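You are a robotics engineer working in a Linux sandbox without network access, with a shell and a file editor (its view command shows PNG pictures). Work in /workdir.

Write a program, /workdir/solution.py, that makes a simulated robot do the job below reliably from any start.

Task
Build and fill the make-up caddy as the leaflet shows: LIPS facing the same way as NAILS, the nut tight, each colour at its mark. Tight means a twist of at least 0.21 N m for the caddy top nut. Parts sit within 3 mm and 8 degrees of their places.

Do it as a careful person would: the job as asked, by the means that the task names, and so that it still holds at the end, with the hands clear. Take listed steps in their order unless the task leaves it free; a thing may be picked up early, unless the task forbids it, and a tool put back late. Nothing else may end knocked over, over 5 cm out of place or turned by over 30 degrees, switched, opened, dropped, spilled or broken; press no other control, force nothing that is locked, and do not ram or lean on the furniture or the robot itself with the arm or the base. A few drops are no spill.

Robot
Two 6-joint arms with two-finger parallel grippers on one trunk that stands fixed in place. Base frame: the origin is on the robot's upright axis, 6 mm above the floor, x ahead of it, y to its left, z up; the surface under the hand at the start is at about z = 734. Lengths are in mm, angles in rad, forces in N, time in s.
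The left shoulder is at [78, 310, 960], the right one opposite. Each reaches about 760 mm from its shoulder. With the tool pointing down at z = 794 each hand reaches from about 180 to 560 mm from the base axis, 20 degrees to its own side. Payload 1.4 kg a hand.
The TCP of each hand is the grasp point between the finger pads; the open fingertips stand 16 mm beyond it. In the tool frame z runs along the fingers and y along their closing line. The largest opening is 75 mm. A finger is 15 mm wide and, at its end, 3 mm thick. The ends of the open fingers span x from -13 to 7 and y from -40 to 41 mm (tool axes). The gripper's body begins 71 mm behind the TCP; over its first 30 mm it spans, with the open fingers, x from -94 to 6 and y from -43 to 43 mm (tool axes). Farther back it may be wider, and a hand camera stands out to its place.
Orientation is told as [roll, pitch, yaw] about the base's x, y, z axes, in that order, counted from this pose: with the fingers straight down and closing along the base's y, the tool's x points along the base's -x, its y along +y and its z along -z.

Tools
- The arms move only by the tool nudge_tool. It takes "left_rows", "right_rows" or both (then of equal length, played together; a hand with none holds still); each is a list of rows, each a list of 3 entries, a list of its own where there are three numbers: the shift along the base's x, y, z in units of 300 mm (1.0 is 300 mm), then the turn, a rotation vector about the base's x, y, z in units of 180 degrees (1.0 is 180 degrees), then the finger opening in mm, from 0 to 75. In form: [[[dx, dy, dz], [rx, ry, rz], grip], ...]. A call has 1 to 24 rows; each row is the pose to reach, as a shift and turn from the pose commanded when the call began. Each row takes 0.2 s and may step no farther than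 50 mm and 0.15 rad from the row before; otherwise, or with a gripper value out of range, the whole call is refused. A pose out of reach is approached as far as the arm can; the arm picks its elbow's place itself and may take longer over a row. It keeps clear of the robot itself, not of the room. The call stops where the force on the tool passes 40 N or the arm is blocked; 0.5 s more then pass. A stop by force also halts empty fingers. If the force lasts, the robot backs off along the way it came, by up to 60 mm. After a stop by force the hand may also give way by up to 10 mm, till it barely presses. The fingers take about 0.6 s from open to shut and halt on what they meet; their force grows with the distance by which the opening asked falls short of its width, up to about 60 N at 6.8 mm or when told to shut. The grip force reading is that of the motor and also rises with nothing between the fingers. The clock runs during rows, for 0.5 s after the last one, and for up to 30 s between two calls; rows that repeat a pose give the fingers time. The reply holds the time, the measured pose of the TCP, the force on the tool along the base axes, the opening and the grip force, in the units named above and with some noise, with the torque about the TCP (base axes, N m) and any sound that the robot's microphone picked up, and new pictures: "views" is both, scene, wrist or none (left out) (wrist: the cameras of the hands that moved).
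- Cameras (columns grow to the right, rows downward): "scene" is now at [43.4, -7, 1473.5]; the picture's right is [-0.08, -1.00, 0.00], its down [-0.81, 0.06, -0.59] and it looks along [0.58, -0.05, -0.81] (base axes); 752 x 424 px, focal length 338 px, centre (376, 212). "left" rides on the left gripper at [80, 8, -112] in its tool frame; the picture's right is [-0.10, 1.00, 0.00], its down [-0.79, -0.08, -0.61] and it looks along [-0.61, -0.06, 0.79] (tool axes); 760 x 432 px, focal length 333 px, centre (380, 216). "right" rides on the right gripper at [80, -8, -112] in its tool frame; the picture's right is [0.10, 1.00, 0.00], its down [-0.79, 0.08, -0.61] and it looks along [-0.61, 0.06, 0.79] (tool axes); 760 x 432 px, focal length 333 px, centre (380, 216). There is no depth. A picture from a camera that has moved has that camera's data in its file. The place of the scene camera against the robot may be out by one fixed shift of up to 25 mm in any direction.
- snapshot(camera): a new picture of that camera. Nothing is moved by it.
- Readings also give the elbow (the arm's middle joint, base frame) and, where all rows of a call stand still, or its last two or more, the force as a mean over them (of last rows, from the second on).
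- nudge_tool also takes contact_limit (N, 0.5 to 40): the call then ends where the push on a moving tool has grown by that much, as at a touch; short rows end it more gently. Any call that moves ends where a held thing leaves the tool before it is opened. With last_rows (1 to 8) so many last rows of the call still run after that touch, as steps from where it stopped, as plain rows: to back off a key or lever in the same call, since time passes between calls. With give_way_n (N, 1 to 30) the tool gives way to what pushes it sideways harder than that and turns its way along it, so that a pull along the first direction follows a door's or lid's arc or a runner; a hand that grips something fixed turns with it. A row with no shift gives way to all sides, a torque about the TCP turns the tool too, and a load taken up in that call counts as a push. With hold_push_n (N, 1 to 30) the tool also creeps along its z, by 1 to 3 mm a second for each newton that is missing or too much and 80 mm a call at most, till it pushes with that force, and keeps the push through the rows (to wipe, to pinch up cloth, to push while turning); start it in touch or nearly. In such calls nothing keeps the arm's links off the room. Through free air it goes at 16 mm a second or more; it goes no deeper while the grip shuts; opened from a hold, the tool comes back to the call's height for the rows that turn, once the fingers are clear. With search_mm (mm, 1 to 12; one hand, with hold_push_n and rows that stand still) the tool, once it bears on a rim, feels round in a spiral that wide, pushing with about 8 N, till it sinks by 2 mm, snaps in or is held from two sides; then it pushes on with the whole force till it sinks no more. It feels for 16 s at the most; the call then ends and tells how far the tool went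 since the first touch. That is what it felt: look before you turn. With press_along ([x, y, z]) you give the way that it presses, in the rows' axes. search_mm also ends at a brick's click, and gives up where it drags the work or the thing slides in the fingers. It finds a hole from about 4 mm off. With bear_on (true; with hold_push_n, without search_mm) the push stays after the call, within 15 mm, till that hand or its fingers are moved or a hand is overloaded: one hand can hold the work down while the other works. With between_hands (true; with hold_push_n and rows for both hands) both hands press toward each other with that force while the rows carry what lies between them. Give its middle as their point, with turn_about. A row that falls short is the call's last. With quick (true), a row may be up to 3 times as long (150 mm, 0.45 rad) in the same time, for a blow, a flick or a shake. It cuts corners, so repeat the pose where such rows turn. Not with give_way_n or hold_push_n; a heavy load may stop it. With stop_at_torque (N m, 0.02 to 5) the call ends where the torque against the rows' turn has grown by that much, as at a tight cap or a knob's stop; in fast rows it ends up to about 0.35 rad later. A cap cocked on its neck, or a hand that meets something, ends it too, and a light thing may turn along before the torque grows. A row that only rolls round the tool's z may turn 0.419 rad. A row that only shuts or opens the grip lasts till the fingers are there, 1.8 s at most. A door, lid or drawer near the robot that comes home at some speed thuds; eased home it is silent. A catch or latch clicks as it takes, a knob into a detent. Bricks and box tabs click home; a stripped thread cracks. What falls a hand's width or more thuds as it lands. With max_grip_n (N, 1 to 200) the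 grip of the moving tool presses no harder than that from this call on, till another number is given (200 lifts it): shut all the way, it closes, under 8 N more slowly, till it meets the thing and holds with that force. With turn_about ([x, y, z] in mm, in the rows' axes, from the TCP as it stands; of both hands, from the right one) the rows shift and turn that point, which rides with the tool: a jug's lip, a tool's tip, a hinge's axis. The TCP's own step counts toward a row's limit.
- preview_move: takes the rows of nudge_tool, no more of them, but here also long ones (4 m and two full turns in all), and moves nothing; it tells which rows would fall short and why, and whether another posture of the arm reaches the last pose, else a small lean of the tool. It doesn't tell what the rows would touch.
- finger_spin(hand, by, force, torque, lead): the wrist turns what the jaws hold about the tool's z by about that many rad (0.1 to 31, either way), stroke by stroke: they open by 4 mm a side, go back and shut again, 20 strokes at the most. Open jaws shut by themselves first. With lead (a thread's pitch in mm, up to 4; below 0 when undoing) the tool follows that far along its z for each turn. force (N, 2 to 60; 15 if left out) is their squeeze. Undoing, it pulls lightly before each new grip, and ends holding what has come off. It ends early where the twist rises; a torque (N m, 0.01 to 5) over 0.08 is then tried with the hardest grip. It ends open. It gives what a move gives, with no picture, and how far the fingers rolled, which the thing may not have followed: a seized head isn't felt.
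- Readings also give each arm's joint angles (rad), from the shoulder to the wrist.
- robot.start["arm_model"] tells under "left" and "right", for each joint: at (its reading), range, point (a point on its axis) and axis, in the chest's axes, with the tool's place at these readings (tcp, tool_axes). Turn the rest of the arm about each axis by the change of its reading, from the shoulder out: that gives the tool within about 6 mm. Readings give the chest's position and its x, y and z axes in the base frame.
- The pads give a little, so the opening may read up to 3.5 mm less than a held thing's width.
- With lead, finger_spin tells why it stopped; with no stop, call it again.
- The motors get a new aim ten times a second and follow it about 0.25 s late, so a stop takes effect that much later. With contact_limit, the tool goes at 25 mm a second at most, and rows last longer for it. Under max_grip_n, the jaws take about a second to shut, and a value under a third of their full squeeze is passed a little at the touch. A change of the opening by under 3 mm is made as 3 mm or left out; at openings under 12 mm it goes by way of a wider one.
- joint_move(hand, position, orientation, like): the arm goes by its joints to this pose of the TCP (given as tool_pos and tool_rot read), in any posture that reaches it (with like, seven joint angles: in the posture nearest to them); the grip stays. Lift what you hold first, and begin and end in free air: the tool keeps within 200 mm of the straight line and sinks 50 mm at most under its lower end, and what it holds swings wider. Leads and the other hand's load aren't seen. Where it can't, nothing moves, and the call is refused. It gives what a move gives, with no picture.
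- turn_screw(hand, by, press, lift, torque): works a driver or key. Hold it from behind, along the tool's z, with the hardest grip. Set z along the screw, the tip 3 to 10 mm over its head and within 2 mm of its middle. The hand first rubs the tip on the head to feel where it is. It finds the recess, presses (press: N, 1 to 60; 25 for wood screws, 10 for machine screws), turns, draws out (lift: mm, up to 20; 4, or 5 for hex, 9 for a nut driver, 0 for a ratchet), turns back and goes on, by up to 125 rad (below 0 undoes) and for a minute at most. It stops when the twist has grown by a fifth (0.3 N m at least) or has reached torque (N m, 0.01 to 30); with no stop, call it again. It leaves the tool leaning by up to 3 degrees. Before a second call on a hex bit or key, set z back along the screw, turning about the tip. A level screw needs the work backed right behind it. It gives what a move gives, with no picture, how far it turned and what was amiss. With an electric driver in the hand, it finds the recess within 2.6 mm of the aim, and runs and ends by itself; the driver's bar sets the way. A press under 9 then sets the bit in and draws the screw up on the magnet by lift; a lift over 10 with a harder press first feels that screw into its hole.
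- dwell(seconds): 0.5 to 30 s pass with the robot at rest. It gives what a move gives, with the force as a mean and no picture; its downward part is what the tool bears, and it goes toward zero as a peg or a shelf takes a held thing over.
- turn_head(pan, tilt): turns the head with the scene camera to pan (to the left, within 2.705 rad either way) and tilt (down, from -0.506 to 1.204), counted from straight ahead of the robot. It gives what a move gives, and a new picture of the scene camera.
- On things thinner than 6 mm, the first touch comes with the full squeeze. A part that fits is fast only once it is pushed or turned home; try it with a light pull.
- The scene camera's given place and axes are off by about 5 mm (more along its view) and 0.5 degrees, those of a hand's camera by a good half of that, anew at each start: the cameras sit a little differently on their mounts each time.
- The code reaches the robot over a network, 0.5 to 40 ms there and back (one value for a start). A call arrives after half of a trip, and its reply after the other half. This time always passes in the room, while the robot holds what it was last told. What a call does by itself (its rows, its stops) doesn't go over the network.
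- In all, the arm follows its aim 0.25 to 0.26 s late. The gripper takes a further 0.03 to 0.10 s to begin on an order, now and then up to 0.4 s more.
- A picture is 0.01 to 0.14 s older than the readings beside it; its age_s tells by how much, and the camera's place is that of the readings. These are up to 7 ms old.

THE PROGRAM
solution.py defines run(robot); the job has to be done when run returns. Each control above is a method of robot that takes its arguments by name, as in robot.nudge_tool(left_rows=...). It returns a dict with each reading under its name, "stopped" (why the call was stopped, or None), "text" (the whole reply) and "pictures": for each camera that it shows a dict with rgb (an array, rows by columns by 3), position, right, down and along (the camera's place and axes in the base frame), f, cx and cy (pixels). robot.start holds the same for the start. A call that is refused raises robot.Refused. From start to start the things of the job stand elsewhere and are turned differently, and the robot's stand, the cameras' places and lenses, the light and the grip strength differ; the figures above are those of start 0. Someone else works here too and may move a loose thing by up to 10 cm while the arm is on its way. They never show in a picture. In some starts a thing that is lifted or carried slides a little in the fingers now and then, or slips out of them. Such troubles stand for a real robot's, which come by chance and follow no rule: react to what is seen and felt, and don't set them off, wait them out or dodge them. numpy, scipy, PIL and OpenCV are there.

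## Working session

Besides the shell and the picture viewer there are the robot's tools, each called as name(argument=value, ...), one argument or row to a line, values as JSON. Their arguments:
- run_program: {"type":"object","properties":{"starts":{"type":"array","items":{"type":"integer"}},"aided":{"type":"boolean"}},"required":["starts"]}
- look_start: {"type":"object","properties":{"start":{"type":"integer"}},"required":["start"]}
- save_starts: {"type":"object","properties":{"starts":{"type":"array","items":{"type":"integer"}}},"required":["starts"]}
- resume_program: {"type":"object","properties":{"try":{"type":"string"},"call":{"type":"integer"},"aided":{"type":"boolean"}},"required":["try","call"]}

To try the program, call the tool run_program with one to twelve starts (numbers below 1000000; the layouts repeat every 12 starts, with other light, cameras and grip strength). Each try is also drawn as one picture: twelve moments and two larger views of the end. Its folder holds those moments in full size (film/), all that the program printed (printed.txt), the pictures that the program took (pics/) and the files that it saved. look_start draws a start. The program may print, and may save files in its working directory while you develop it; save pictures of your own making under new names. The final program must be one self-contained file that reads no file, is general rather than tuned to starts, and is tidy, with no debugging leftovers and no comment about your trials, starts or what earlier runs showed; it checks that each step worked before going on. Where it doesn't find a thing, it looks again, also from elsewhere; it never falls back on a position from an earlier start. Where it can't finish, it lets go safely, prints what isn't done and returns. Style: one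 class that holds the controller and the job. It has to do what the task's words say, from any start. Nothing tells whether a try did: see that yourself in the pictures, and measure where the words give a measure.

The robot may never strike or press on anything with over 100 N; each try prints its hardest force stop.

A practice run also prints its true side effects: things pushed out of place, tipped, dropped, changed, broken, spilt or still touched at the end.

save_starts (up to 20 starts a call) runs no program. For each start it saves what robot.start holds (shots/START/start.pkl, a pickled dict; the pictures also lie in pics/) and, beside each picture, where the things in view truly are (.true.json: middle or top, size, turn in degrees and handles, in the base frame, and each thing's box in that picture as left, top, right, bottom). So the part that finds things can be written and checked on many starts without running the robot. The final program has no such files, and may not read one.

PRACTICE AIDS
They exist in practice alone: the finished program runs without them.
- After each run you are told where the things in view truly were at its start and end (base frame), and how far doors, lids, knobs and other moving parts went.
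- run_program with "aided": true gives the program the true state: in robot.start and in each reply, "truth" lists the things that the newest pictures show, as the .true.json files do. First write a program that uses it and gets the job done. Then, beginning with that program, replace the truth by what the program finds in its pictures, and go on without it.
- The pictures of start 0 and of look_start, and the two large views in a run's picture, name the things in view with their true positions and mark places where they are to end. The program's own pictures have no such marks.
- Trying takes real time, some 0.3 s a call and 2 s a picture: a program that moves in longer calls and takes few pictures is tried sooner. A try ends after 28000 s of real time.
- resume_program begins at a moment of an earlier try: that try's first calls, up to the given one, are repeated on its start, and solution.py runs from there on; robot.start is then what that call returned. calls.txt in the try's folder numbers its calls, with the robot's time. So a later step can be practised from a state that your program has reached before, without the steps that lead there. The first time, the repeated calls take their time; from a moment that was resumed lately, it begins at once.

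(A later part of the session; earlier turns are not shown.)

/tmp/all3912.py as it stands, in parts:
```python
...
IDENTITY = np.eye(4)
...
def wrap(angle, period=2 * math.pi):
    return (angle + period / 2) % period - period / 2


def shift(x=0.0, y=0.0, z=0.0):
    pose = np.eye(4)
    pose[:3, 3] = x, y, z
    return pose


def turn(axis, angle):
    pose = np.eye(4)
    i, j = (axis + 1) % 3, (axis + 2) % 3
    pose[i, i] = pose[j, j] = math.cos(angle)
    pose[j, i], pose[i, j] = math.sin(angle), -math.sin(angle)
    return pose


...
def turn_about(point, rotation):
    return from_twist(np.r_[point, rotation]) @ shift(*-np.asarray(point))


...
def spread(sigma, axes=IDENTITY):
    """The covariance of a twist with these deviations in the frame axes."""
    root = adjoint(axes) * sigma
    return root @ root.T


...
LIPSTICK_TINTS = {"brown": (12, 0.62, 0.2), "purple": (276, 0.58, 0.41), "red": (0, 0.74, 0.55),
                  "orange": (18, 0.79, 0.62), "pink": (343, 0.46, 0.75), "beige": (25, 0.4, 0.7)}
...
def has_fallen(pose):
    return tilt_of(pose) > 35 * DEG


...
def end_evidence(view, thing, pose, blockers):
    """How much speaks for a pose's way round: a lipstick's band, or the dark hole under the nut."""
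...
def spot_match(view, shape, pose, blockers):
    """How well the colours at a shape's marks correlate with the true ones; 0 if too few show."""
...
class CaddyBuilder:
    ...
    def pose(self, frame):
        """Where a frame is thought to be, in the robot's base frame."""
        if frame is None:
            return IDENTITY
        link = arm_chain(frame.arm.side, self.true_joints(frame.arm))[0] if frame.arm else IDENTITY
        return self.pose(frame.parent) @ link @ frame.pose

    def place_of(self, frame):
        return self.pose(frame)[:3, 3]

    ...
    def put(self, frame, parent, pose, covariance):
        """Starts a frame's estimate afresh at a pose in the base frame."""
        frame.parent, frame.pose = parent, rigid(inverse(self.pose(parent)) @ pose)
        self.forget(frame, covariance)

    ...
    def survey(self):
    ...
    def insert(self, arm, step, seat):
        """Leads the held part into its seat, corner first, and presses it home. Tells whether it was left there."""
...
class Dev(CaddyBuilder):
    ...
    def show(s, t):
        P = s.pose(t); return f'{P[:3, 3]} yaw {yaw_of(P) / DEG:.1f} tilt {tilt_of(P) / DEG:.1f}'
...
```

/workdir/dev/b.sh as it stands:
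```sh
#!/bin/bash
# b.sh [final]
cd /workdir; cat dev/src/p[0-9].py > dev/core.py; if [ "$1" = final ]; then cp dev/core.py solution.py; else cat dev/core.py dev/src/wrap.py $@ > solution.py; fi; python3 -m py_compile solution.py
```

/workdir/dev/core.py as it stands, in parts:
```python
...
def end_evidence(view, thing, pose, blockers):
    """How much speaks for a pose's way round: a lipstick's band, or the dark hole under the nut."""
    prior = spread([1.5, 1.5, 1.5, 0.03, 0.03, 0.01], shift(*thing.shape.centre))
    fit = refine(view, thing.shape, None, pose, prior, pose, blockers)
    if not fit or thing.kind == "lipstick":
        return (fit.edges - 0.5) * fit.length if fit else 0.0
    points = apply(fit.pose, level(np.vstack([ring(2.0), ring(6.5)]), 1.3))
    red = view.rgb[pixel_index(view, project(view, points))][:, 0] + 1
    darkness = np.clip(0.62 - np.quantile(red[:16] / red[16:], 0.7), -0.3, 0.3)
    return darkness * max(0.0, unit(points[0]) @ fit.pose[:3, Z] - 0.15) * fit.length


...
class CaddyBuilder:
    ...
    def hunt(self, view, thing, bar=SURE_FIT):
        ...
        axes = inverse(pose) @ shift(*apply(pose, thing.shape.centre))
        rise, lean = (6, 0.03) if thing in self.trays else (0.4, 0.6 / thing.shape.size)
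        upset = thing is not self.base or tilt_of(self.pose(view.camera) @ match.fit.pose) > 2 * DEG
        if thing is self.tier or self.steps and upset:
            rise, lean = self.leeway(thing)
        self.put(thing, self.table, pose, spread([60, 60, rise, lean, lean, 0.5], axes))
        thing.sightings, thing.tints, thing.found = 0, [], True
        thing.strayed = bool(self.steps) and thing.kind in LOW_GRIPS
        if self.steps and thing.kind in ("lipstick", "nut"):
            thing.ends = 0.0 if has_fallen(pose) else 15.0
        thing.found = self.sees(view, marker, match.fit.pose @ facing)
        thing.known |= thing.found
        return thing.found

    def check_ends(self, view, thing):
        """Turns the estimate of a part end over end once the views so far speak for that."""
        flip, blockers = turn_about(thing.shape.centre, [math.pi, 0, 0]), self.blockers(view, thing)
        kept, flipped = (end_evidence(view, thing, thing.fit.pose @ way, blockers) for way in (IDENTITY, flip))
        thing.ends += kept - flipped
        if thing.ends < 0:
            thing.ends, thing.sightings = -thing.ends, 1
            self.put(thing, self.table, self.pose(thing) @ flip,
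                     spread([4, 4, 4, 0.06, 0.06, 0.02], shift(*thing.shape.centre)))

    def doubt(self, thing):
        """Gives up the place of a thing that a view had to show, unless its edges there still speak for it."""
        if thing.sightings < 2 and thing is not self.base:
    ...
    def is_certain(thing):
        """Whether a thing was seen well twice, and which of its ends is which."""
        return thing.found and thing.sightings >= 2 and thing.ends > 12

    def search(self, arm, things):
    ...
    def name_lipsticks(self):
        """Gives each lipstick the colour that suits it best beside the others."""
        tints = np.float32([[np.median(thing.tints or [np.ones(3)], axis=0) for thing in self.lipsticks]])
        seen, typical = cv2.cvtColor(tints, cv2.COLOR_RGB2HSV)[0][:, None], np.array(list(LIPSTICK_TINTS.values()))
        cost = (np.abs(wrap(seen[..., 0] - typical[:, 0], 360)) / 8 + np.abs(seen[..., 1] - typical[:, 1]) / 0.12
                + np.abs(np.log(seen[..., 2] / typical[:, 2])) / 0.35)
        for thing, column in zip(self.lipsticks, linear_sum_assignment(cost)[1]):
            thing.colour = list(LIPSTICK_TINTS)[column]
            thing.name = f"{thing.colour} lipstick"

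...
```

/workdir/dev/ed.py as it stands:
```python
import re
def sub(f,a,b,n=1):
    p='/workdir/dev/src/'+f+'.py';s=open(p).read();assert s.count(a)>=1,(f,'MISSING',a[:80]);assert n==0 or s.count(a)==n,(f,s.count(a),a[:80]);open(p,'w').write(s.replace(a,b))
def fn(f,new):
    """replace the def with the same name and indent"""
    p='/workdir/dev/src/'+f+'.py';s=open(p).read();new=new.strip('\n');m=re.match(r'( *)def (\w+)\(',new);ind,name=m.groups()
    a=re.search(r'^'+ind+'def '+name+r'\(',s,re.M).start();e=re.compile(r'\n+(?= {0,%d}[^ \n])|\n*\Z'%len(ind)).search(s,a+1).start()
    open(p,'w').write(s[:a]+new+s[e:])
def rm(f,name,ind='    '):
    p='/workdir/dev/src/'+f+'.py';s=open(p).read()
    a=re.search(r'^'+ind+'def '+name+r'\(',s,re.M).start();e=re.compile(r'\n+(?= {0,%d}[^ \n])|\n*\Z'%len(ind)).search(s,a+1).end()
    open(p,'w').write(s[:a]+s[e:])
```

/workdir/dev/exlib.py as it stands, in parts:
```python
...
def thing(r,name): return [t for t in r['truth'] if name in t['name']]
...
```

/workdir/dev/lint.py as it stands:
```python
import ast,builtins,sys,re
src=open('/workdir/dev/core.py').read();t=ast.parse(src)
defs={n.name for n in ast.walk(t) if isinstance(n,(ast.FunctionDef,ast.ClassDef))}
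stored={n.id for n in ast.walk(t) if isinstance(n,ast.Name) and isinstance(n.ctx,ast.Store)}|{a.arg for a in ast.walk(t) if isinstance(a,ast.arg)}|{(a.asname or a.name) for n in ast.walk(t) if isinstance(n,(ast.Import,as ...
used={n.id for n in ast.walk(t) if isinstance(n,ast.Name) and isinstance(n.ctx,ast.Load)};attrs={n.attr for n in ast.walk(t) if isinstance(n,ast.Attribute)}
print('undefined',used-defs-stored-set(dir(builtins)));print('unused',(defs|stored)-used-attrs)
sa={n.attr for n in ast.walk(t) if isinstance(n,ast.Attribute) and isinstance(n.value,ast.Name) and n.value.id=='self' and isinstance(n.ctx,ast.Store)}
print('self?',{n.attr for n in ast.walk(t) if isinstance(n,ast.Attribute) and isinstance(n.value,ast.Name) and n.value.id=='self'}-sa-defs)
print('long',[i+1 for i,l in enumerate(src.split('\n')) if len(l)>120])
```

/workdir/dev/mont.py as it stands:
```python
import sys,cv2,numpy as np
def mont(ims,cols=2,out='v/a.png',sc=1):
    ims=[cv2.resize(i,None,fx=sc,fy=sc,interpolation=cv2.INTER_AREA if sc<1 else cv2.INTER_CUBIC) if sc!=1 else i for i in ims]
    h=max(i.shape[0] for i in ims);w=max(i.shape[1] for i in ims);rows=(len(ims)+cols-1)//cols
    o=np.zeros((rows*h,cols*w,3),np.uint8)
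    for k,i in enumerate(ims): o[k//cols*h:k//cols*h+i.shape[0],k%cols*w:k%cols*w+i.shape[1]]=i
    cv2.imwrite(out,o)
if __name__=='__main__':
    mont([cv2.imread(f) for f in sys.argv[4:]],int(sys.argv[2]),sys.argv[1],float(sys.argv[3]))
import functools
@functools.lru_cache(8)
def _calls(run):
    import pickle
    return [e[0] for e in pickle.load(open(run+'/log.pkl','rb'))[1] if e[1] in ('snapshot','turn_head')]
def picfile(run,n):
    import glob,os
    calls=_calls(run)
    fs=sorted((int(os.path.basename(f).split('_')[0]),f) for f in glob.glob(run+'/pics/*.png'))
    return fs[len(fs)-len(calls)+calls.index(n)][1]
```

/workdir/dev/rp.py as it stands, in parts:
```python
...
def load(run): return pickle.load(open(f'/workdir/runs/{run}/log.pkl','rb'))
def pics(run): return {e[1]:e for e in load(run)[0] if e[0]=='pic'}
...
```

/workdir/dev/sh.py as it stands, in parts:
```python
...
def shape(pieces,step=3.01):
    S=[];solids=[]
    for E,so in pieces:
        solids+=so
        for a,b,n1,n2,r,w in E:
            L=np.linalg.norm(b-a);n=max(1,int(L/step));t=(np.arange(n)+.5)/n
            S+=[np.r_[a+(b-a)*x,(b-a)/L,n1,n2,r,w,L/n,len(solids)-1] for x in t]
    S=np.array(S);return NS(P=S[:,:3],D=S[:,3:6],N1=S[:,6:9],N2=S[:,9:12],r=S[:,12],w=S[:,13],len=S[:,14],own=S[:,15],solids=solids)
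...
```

View /workdir/v/a.png

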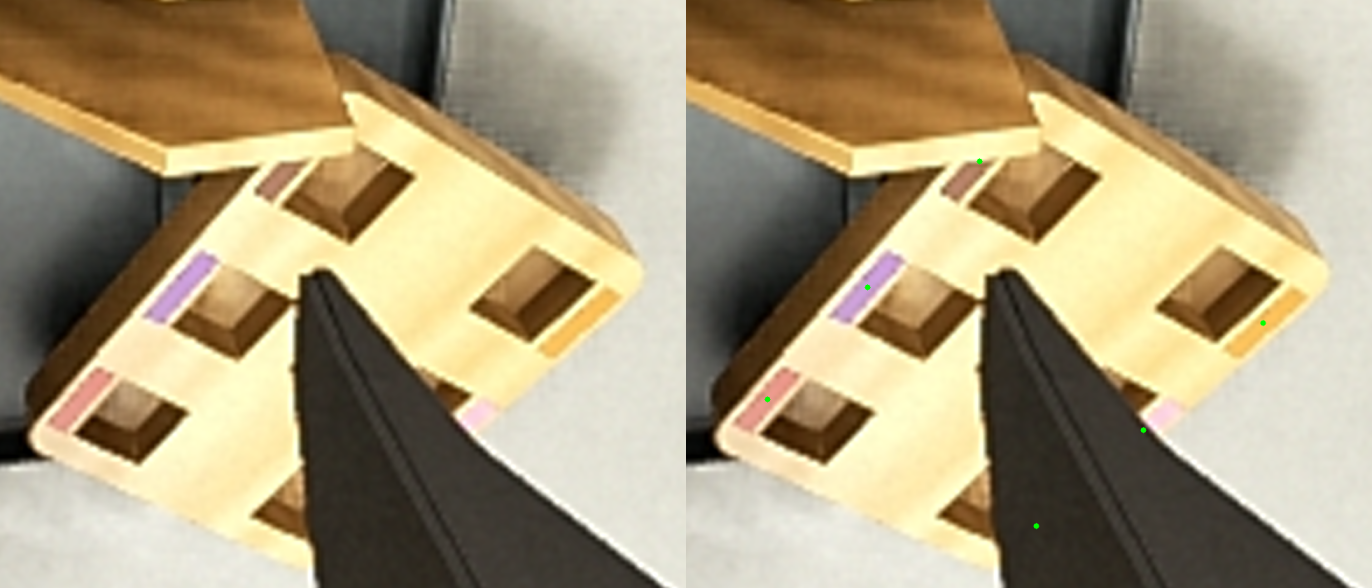

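```bash
cd /workdir; python3 - <<'E'
import sys
sys.path.insert(0,'/workdir/dev')
from ed import *
sub('p3','''    """How much speaks for a pose's way round: a lipstick's band, or the dark hole under the nut."""
''','''    """How much speaks for a pose's way round: the tier's marks, a lipstick's band, the dark hole under the nut."""
    if thing.kind == "tier":
        return 4.5 * spot_match(view, thing.shape, pose, blockers)
''')
sub('p4','''        if self.steps and thing.kind in ("lipstick", "nut"):
            thing.ends = 0.0 if has_fallen(pose) else 15.0
''','''        if thing is self.tier or self.steps and thing.kind in ("lipstick", "nut"):
            thing.ends = 0.0 if thing is self.tier or has_fallen(pose) else 15.0
''')
fn('p4','''
    def check_ends(self, view, thing):
        """Turns the estimate of a part end for end once the views so far speak for that."""
        flip = turn_about(thing.shape.centre, math.pi * IDENTITY[Z if thing is self.tier else X, :3])
        blockers = self.blockers(view, thing)
        kept, flipped = (end_evidence(view, thing, thing.fit.pose @ way, blockers) for way in (IDENTITY, flip))
        thing.ends += kept - flipped
        if thing.ends < 0:
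            thing.ends, thing.sightings = -thing.ends, 1
            self.put(thing, self.table, self.pose(thing) @ flip,
                     spread([4, 4, 4, 0.06, 0.06, 0.02], shift(*thing.shape.centre)))
''')
E
cat > dev/t52.py <<'E'
from rp import *
from itertools import permutations
class Refused(Exception): pass
def margin(ls):
    tints = np.float32([[np.median(t.tints, axis=0) for t in ls]])
    seen, typical = cv2.cvtColor(tints, cv2.COLOR_RGB2HSV)[0][:, None], np.array(list(LIPSTICK_TINTS.values()))
    cost = (np.abs(wrap(seen[..., 0] - typical[:, 0], 360)) / 8 + np.abs(seen[..., 1] - typical[:, 1]) / 0.12 + np.abs(np.log(seen[..., 2] / typical[:, 2])) / 0.35)
    r=sorted((cost[range(6),p].sum(),p) for p in permutations(range(6)));N=list(LIPSTICK_TINTS)
    same=[N[k] for k in r[0][1]]==[t.colour for t in ls]
    return f'{same} best {r[0][0]:.1f} margin {r[1][0]-r[0][0]:.1f} {[N[a] for a,b in zip(r[0][1],r[1][1]) if a!=b]} n{min(len(t.tints) for t in ls)}'
for run in [os.path.basename(r) for r in sorted(glob.glob('/workdir/runs/0[34][902]_*')) if os.path.exists(r+'/log.pkl')]:
    P=pics(run);E=[e for e in P.values() if e[4]['steps']]
    st=E[0][4] if E else load(run)[0][-1][2]
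    late=[e for e in E if e[4]['tier'].parent is e[4]['base']]
    try: print(run,margin(st['lipsticks']),'|',margin(late[0][4]['lipsticks']) if late else '')
    except Exception as x: print(run,x)
E
cd dev; timeout 550 python3 t52.py
```

```text
032_start98 True best 5.2 margin 4.4 ['red', 'orange'] n2 | 
039_start123 True best 11.1 margin 2.9 ['red', 'brown'] n2 | True best 9.6 margin 4.0 ['orange', 'red'] n4
039_start124 True best 11.4 margin 4.5 ['orange', 'brown'] n2 | True best 8.8 margin 4.1 ['red', 'orange'] n8
039_start125 True best 7.7 margin 4.8 ['red', 'orange'] n1 | True best 7.6 margin 4.2 ['red', 'orange'] n13
039_start126 True best 8.9 margin 4.3 ['red', 'orange'] n3 | True best 9.5 margin 4.6 ['red', 'orange'] n5
039_start127 True best 10.9 margin 3.9 ['orange', 'brown'] n2 | True best 5.5 margin 4.8 ['orange', 'red'] n7
039_start128 True best 5.8 margin 5.2 ['red', 'orange'] n2 | True best 10.9 margin 3.7 ['red', 'orange'] n13
039_start129 True best 6.2 margin 6.0 ['red', 'orange'] n2 | True best 5.3 margin 4.1 ['red', 'orange'] n8
039_start130 True best 6.7 margin 3.4 ['orange', 'brown'] n1 | True best 8.8 margin 3.4 ['red', 'orange'] n11
039_start131 True best 6.0 margin 4.6 ['red', 'orange'] n4 | True best 7.6 margin 4.5 ['red', 'orange'] n13
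039_start132 setting an array element with a sequence. The requested array has an inhomogeneous shape after 2 dimensions. The detected shape was (1, 6) + inhomogeneous part.
039_start133 True best 6.4 margin 4.9 ['red', 'orange'] n1 | True best 6.9 margin 4.4 ['red', 'orange'] n19
039_start134 True best 11.0 margin 4.5 ['orange', 'red'] n2 | True best 6.2 margin 4.5 ['orange', 'red'] n7
040_start48 True best 7.1 margin 4.9 ['red', 'orange'] n1 | True best 8.8 margin 4.9 ['red', 'orange'] n12
040_start49 True best 8.4 margin 4.8 ['red', 'orange'] n1 | True best 9.1 margin 4.3 ['red', 'orange'] n11
040_start52 setting an array element with a sequence. The requested array has an inhomogeneous shape after 2 dimensions. The detected shape was (1, 6) + inhomogeneous part.
040_start56 True best 7.7 margin 6.0 ['red', 'orange'] n1 | True best 7.8 margin 4.2 ['red', 'orange'] n33
040_start57 True best 6.9 margin 5.1 ['orange', 'red'] n2 | True best 5.9 margin 4.5 ['orange', 'red'] n20
042_start143 True best 6.2 margin 5.3 ['red', 'orange'] n1 | 
numpy/_core/fromnumeric.py:3860: RuntimeWarning: Mean of empty slice.
  return _methods._mean(a, axis=axis, dtype=dtype,
numpy/_core/_methods.py:144: RuntimeWarning: invalid value encountered in scalar divide
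  ret = ret.dtype.type(ret / rcount)
```

```bash
cd /workdir/dev; cat > t53.py <<'E'
from rp import *
from itertools import permutations
class Refused(Exception): pass
for run in [os.path.basename(r) for r in sorted(glob.glob('/workdir/runs/0[34][902]_*')) if os.path.exists(r+'/log.pkl')]:
    P=pics(run);E=[e for e in P.values() if e[4]['steps']]
    st=E[0][4] if E else load(run)[0][-1][2]
    print(run,[(t.colour[:3],len(t.tints),t.sightings) for t in st['lipsticks']])
E
timeout 550 python3 t53.py
```

```text
032_start98 [('red', 4, 4), ('pin', 2, 2), ('ora', 4, 4), ('bei', 4, 4), ('pur', 4, 4), ('bro', 3, 3)]
039_start123 [('ora', 4, 4), ('bei', 3, 4), ('red', 3, 3), ('pur', 3, 4), ('pin', 2, 2), ('bro', 4, 3)]
039_start124 [('bei', 3, 3), ('red', 3, 4), ('pur', 3, 2), ('pin', 2, 3), ('ora', 4, 4), ('bro', 3, 3)]
039_start125 [('bei', 4, 4), ('red', 3, 4), ('pur', 4, 3), ('pin', 1, 3), ('ora', 4, 4), ('bro', 4, 3)]
039_start126 [('bei', 4, 4), ('red', 4, 4), ('pin', 3, 3), ('ora', 4, 4), ('pur', 4, 4), ('bro', 3, 2)]
039_start127 [('bei', 4, 4), ('pin', 2, 3), ('ora', 4, 4), ('pur', 3, 4), ('red', 3, 4), ('bro', 3, 3)]
039_start128 [('bei', 3, 3), ('pin', 2, 2), ('pur', 3, 3), ('red', 3, 3), ('ora', 3, 3), ('bro', 2, 2)]
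039_start129 [('bei', 3, 4), ('pin', 2, 3), ('pur', 3, 4), ('red', 3, 3), ('bro', 3, 3), ('ora', 5, 4)]
039_start130 [('red', 1, 4), ('bei', 4, 4), ('pin', 2, 3), ('pur', 4, 3), ('ora', 2, 4), ('bro', 2, 3)]
039_start131 [('bei', 6, 8), ('red', 4, 6), ('ora', 7, 7), ('pur', 5, 5), ('pin', 4, 6), ('bro', 5, 3)]
039_start132 [('bei', 7, 9), ('red', 6, 5), ('pur', 7, 6), ('pin', 4, 6), ('bro', 4, 3), ('ora', 7, 8)]
039_start133 [('bei', 3, 3), ('red', 1, 3), ('pin', 2, 2), ('pur', 2, 2), ('ora', 3, 4), ('bro', 1, 2)]
039_start134 [('ora', 3, 3), ('pin', 2, 2), ('pur', 3, 3), ('red', 3, 3), ('bei', 3, 3), ('bro', 3, 3)]
040_start48 [('bei', 3, 3), ('red', 2, 3), ('ora', 3, 3), ('pur', 3, 3), ('pin', 1, 2), ('bro', 1, 2)]
040_start49 [('bei', 4, 3), ('red', 1, 3), ('pin', 2, 2), ('ora', 3, 4), ('pur', 3, 3), ('bro', 1, 2)]
040_start52 [('bei', 5, 6), ('red', 5, 5), ('pin', 4, 4), ('ora', 7, 7), ('pur', 5, 6), ('bro', 5, 3)]
040_start56 [('bei', 3, 3), ('pur', 3, 3), ('pin', 2, 2), ('red', 3, 3), ('ora', 4, 3), ('bro', 1, 2)]
040_start57 [('pin', 2, 2), ('ora', 4, 4), ('bei', 3, 3), ('pur', 3, 3), ('red', 3, 3), ('bro', 2, 2)]
042_start143 [('red', 1, 4), ('bei', 3, 4), ('pur', 2, 3), ('pin', 1, 3), ('ora', 5, 5), ('bro', 3, 3)]
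```

```bash
cd /workdir; python3 - <<'E'
import sys
sys.path.insert(0,'/workdir/dev')
from ed import *
sub('p5','''        """Whether a thing was seen well twice, and which of its ends is which."""
        return thing.found and thing.sightings >= 2 and thing.ends > 12
''','''        """Whether a thing was seen well twice, and so were its colour and which of its ends is which."""
        return (thing.found and thing.sightings >= 2 and thing.ends > 12
                and (thing.colour != "lipstick" or len(thing.tints) >= 2))
''')
sub('p5','''        for thing, column in zip(self.lipsticks, linear_sum_assignment(cost)[1]):''','''        cost *= [[bool(thing.tints)] for thing in self.lipsticks]
        for thing, column in zip(self.lipsticks, linear_sum_assignment(cost)[1]):''')
E
cat > dev/x8.py <<'E'


def _hunt(s, view, thing, *a, **k):
    r = _h0(s, view, thing, *a, **k)
    if r and thing is s.tier:
        thing.pose = thing.pose @ turn(Z, math.pi); thing.fit.pose = thing.fit.pose @ turn(Z, math.pi)
        s.put(thing, s.table, s.pose(thing), spread([3, 3, 3, .03, .03, .03]))
    return r
_h0 = Dev.hunt; Dev.hunt = _hunt
def _run(s):
    s.survey(); print('tier', s.show(s.tier), round(s.tier.ends), [(t.colour, len(t.tints), *s.place_of(t)[:2].round().astype(int).tolist()) for t in s.lipsticks])
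Dev.run = _run
E
dev/b.sh final; python3 dev/lint.py; dev/b.sh dev/x8.py
```

```text
undefined {'trouble'}
unused {'__init__', '_'}
self? set()
long []
```

run_program(
  starts=[143,133,128,130],
  aided=true,
)

```text
start 143: the program ran to its end; ended at 86 s after 52 calls; force stops 0; side effects: none; picture: runs/043_start143/film.png
truly, at the start (base frame, mm): caddy base middle [508.0, 42.0, 810.0], turned -162.0 degrees; caddy divider middle [403.0, 356.0, 796.0], turned -85.0 degrees; caddy divider middle [438.0, 358.0, 796.0], turned -85.0 degrees; caddy divider middle [473.0, 361.0, 796.0], turned -85.0 degrees; caddy divider middle [508.0, 364.0, 796.0], turned -85.0 degrees; teal nail varnish middle [548.0, -287.0, 791.0], turned -79.0 degrees; yellow nail varnish middle [543.0, -187.0, 791.0], turned -99.0 degrees; blue nail varnish middle [600.0, -334.0, 791.0], turned -72.0 degrees; green nail varnish middle [595.0, -234.0, 791.0], turned -92.0 degrees; caddy top tier middle [603.0, 420.0, 775.0], turned 146.0 degrees; beige square lipstick middle [471.0, -266.0, 791.0], turned -87.0 degrees; pink square lipstick middle [415.0, -333.0, 791.0], turned -87.0 degrees; orange square lipstick middle [468.0, -201.0, 791.0], turned -87.0 degrees; red square lipstick middle [412.0, -269.0, 791.0], turned -87.0 degrees; purple square lipstick middle [475.0, -330.0, 791.0], turned -87.0 degrees; brown square lipstick middle [408.0, -204.0, 791.0], turned -87.0 degrees
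truly, at the end (base frame, mm): caddy base middle [508.0, 42.0, 810.0], turned -162.0 degrees; caddy divider middle [403.0, 356.0, 796.0], turned -85.0 degrees; caddy divider middle [438.0, 358.0, 796.0], turned -85.0 degrees; caddy divider middle [473.0, 361.0, 796.0], turned -85.0 degrees; caddy divider middle [508.0, 364.0, 796.0], turned -85.0 degrees; teal nail varnish middle [548.0, -287.0, 791.0], turned -79.0 degrees; yellow nail varnish middle [543.0, -187.0, 791.0], turned -99.0 degrees; blue nail varnish middle [600.0, -334.0, 791.0], turned -72.0 degrees; green nail varnish middle [595.0, -234.0, 791.0], turned -92.0 degrees; caddy top tier middle [603.0, 420.0, 775.0], turned 146.0 degrees; beige square lipstick middle [471.0, -266.0, 791.0], turned -87.0 degrees; pink square lipstick middle [415.0, -333.0, 791.0], turned -87.0 degrees; orange square lipstick middle [468.0, -201.0, 791.0], turned -87.0 degrees; red square lipstick middle [412.0, -269.0, 791.0], turned -87.0 degrees; purple square lipstick middle [475.0, -330.0, 791.0], turned -87.0 degrees; brown square lipstick middle [408.0, -204.0, 791.0], turned -87.0 degrees
tier [607.2 422.6 762.7] yaw 145.7 tilt 0.2 18 [('red', 2, 408, -265), ('beige', 4, 468, -262), ('orange', 6, 466, -197), ('pink', 2, 410, -330), ('purple', 3, 472, -327), ('brown', 4, 405, -199)]

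start 133: the program ran to its end; ended at 78 s after 50 calls; force stops 0; side effects: none; picture: runs/043_start133/film.png
truly, at the start (base frame, mm): caddy base middle [490.0, -249.0, 792.0], turned -79.0 degrees; caddy divider middle [450.0, 95.0, 779.0], turned -101.0 degrees; caddy divider middle [484.0, 88.0, 779.0], turned -101.0 degrees; caddy divider middle [519.0, 81.0, 779.0], turned -101.0 degrees; caddy divider middle [553.0, 75.0, 779.0], turned -101.0 degrees; teal nail varnish middle [446.0, -558.0, 773.0], turned -100.0 degrees; yellow nail varnish middle [478.0, -463.0, 773.0], turned -120.0 degrees; blue nail varnish middle [478.0, -621.0, 773.0], turned -93.0 degrees; green nail varnish middle [510.0, -527.0, 773.0], turned -113.0 degrees; caddy top tier middle [667.0, 134.0, 757.0], turned 110.0 degrees; beige square lipstick middle [383.0, -511.0, 773.0], turned -108.0 degrees; pink square lipstick middle [306.0, -553.0, 773.0], turned -108.0 degrees; orange square lipstick middle [404.0, -449.0, 773.0], turned -108.0 degrees; red square lipstick middle [326.0, -492.0, 773.0], turned -108.0 degrees; purple square lipstick middle [363.0, -572.0, 773.0], turned -108.0 degrees; brown square lipstick middle [347.0, -430.0, 773.0], turned -108.0 degrees
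truly, at the end (base frame, mm): caddy base middle [490.0, -249.0, 792.0], turned -79.0 degrees; caddy divider middle [450.0, 95.0, 779.0], turned -101.0 degrees; caddy divider middle [484.0, 88.0, 779.0], turned -101.0 degrees; caddy divider middle [519.0, 81.0, 779.0], turned -101.0 degrees; caddy divider middle [553.0, 75.0, 779.0], turned -101.0 degrees; teal nail varnish middle [446.0, -558.0, 773.0], turned -100.0 degrees; yellow nail varnish middle [478.0, -463.0, 773.0], turned -120.0 degrees; blue nail varnish middle [478.0, -621.0, 773.0], turned -93.0 degrees; green nail varnish middle [510.0, -527.0, 773.0], turned -113.0 degrees; caddy top tier middle [667.0, 134.0, 757.0], turned 110.0 degrees; beige square lipstick middle [383.0, -511.0, 773.0], turned -108.0 degrees; pink square lipstick middle [306.0, -553.0, 773.0], turned -108.0 degrees; orange square lipstick middle [404.0, -449.0, 773.0], turned -108.0 degrees; red square lipstick middle [326.0, -492.0, 773.0], turned -108.0 degrees; purple square lipstick middle [363.0, -572.0, 773.0], turned -108.0 degrees; brown square lipstick middle [347.0, -430.0, 773.0], turned -108.0 degrees
tier [665.  123.4 746.9] yaw 109.9 tilt 12.9 17 [('beige', 4, 375, -517), ('pink', 3, 298, -558), ('red', 3, 319, -497), ('orange', 4, 397, -455), ('purple', 3, 355, -579), ('brown', 2, 341, -434)]

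start 128: the program ran to its end; ended at 80 s after 48 calls; force stops 0; side effects: none; picture: runs/043_start128/film.png
truly, at the start (base frame, mm): caddy base middle [484.0, -96.0, 806.0], turned 124.0 degrees; caddy divider middle [442.0, 240.0, 793.0], turned -88.0 degrees; caddy divider middle [477.0, 241.0, 793.0], turned -88.0 degrees; caddy divider middle [512.0, 243.0, 793.0], turned -88.0 degrees; caddy divider middle [547.0, 244.0, 793.0], turned -88.0 degrees; teal nail varnish middle [605.0, -402.0, 787.0], turned -83.0 degrees; yellow nail varnish middle [607.0, -302.0, 787.0], turned -103.0 degrees; blue nail varnish middle [654.0, -453.0, 787.0], turned -76.0 degrees; green nail varnish middle [656.0, -353.0, 787.0], turned -96.0 degrees; caddy top tier middle [692.0, 198.0, 771.0], turned -179.0 degrees; beige square lipstick middle [531.0, -376.0, 787.0], turned -91.0 degrees; pink square lipstick middle [469.0, -439.0, 787.0], turned -91.0 degrees; orange square lipstick middle [532.0, -311.0, 787.0], turned -91.0 degrees; red square lipstick middle [471.0, -374.0, 787.0], turned -91.0 degrees; purple square lipstick middle [529.0, -441.0, 787.0], turned -91.0 degrees; brown square lipstick middle [472.0, -309.0, 787.0], turned -91.0 degrees
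truly, at the end (base frame, mm): caddy base middle [484.0, -96.0, 806.0], turned 124.0 degrees; caddy divider middle [442.0, 240.0, 793.0], turned -88.0 degrees; caddy divider middle [477.0, 241.0, 793.0], turned -88.0 degrees; caddy divider middle [512.0, 243.0, 793.0], turned -88.0 degrees; caddy divider middle [547.0, 244.0, 793.0], turned -88.0 degrees; teal nail varnish middle [605.0, -402.0, 787.0], turned -83.0 degrees; yellow nail varnish middle [607.0, -302.0, 787.0], turned -103.0 degrees; blue nail varnish middle [654.0, -453.0, 787.0], turned -76.0 degrees; green nail varnish middle [656.0, -353.0, 787.0], turned -96.0 degrees; caddy top tier middle [692.0, 198.0, 771.0], turned -179.0 degrees; beige square lipstick middle [531.0, -376.0, 787.0], turned -91.0 degrees; pink square lipstick middle [469.0, -439.0, 787.0], turned -91.0 degrees; orange square lipstick middle [532.0, -311.0, 787.0], turned -91.0 degrees; red square lipstick middle [471.0, -374.0, 787.0], turned -91.0 degrees; purple square lipstick middle [529.0, -441.0, 787.0], turned -91.0 degrees; brown square lipstick middle [472.0, -309.0, 787.0], turned -91.0 degrees
tier [693.8 200.8 760.9] yaw -179.0 tilt 17.1 26 [('beige', 3, 539, -373), ('pink', 2, 477, -438), ('red', 3, 478, -373), ('purple', 3, 538, -439), ('orange', 4, 540, -308), ('brown', 2, 480, -307)]

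start 130: the program ran to its end; ended at 83 s after 52 calls; force stops 0; side effects: none; picture: runs/043_start130/film.png
truly, at the start (base frame, mm): caddy base middle [521.0, -185.0, 801.0], turned -1.0 degrees; caddy divider middle [441.0, 237.0, 788.0], turned -96.0 degrees; caddy divider middle [476.0, 234.0, 788.0], turned -96.0 degrees; caddy divider middle [510.0, 230.0, 788.0], turned -96.0 degrees; caddy divider middle [545.0, 227.0, 788.0], turned -96.0 degrees; teal nail varnish middle [542.0, -456.0, 782.0], turned -87.0 degrees; yellow nail varnish middle [551.0, -357.0, 782.0], turned -107.0 degrees; blue nail varnish middle [588.0, -510.0, 782.0], turned -80.0 degrees; green nail varnish middle [596.0, -411.0, 782.0], turned -100.0 degrees; caddy top tier middle [688.0, 189.0, 765.0], turned -178.0 degrees; beige square lipstick middle [469.0, -425.0, 782.0], turned -95.0 degrees; pink square lipstick middle [404.0, -484.0, 782.0], turned -95.0 degrees; orange square lipstick middle [475.0, -360.0, 782.0], turned -95.0 degrees; red square lipstick middle [410.0, -420.0, 782.0], turned -95.0 degrees; purple square lipstick middle [464.0, -490.0, 782.0], turned -95.0 degrees; brown square lipstick middle [415.0, -355.0, 782.0], turned -95.0 degrees
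truly, at the end (base frame, mm): caddy base middle [521.0, -185.0, 801.0], turned -1.0 degrees; caddy divider middle [441.0, 237.0, 788.0], turned -96.0 degrees; caddy divider middle [476.0, 234.0, 788.0], turned -96.0 degrees; caddy divider middle [510.0, 230.0, 788.0], turned -96.0 degrees; caddy divider middle [545.0, 227.0, 788.0], turned -96.0 degrees; teal nail varnish middle [542.0, -456.0, 782.0], turned -87.0 degrees; yellow nail varnish middle [551.0, -357.0, 782.0], turned -107.0 degrees; blue nail varnish middle [588.0, -510.0, 782.0], turned -80.0 degrees; green nail varnish middle [596.0, -411.0, 782.0], turned -100.0 degrees; caddy top tier middle [688.0, 189.0, 765.0], turned -178.0 degrees; beige square lipstick middle [469.0, -425.0, 782.0], turned -95.0 degrees; pink square lipstick middle [404.0, -484.0, 782.0], turned -95.0 degrees; orange square lipstick middle [475.0, -360.0, 782.0], turned -95.0 degrees; red square lipstick middle [410.0, -420.0, 782.0], turned -95.0 degrees; purple square lipstick middle [464.0, -490.0, 782.0], turned -95.0 degrees; brown square lipstick middle [415.0, -355.0, 782.0], turned -95.0 degrees
tier [693.1 185.9 755.8] yaw -178.5 tilt 15.1 26 [('beige', 5, 477, -428), ('pink', 4, 411, -488), ('red', 3, 417, -424), ('purple', 5, 472, -494), ('orange', 4, 482, -364), ('brown', 3, 423, -358)]
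```

```bash
cd /workdir; dev/b.sh final; python3 dev/lint.py; cp -r dev/src dev/src_044; cp solution.py dev/final_044.py; grep -c -E 'Dev|pickle|truth' solution.py
```

```text
undefined {'trouble'}
unused {'_', '__init__'}
self? set()
long []
0
```

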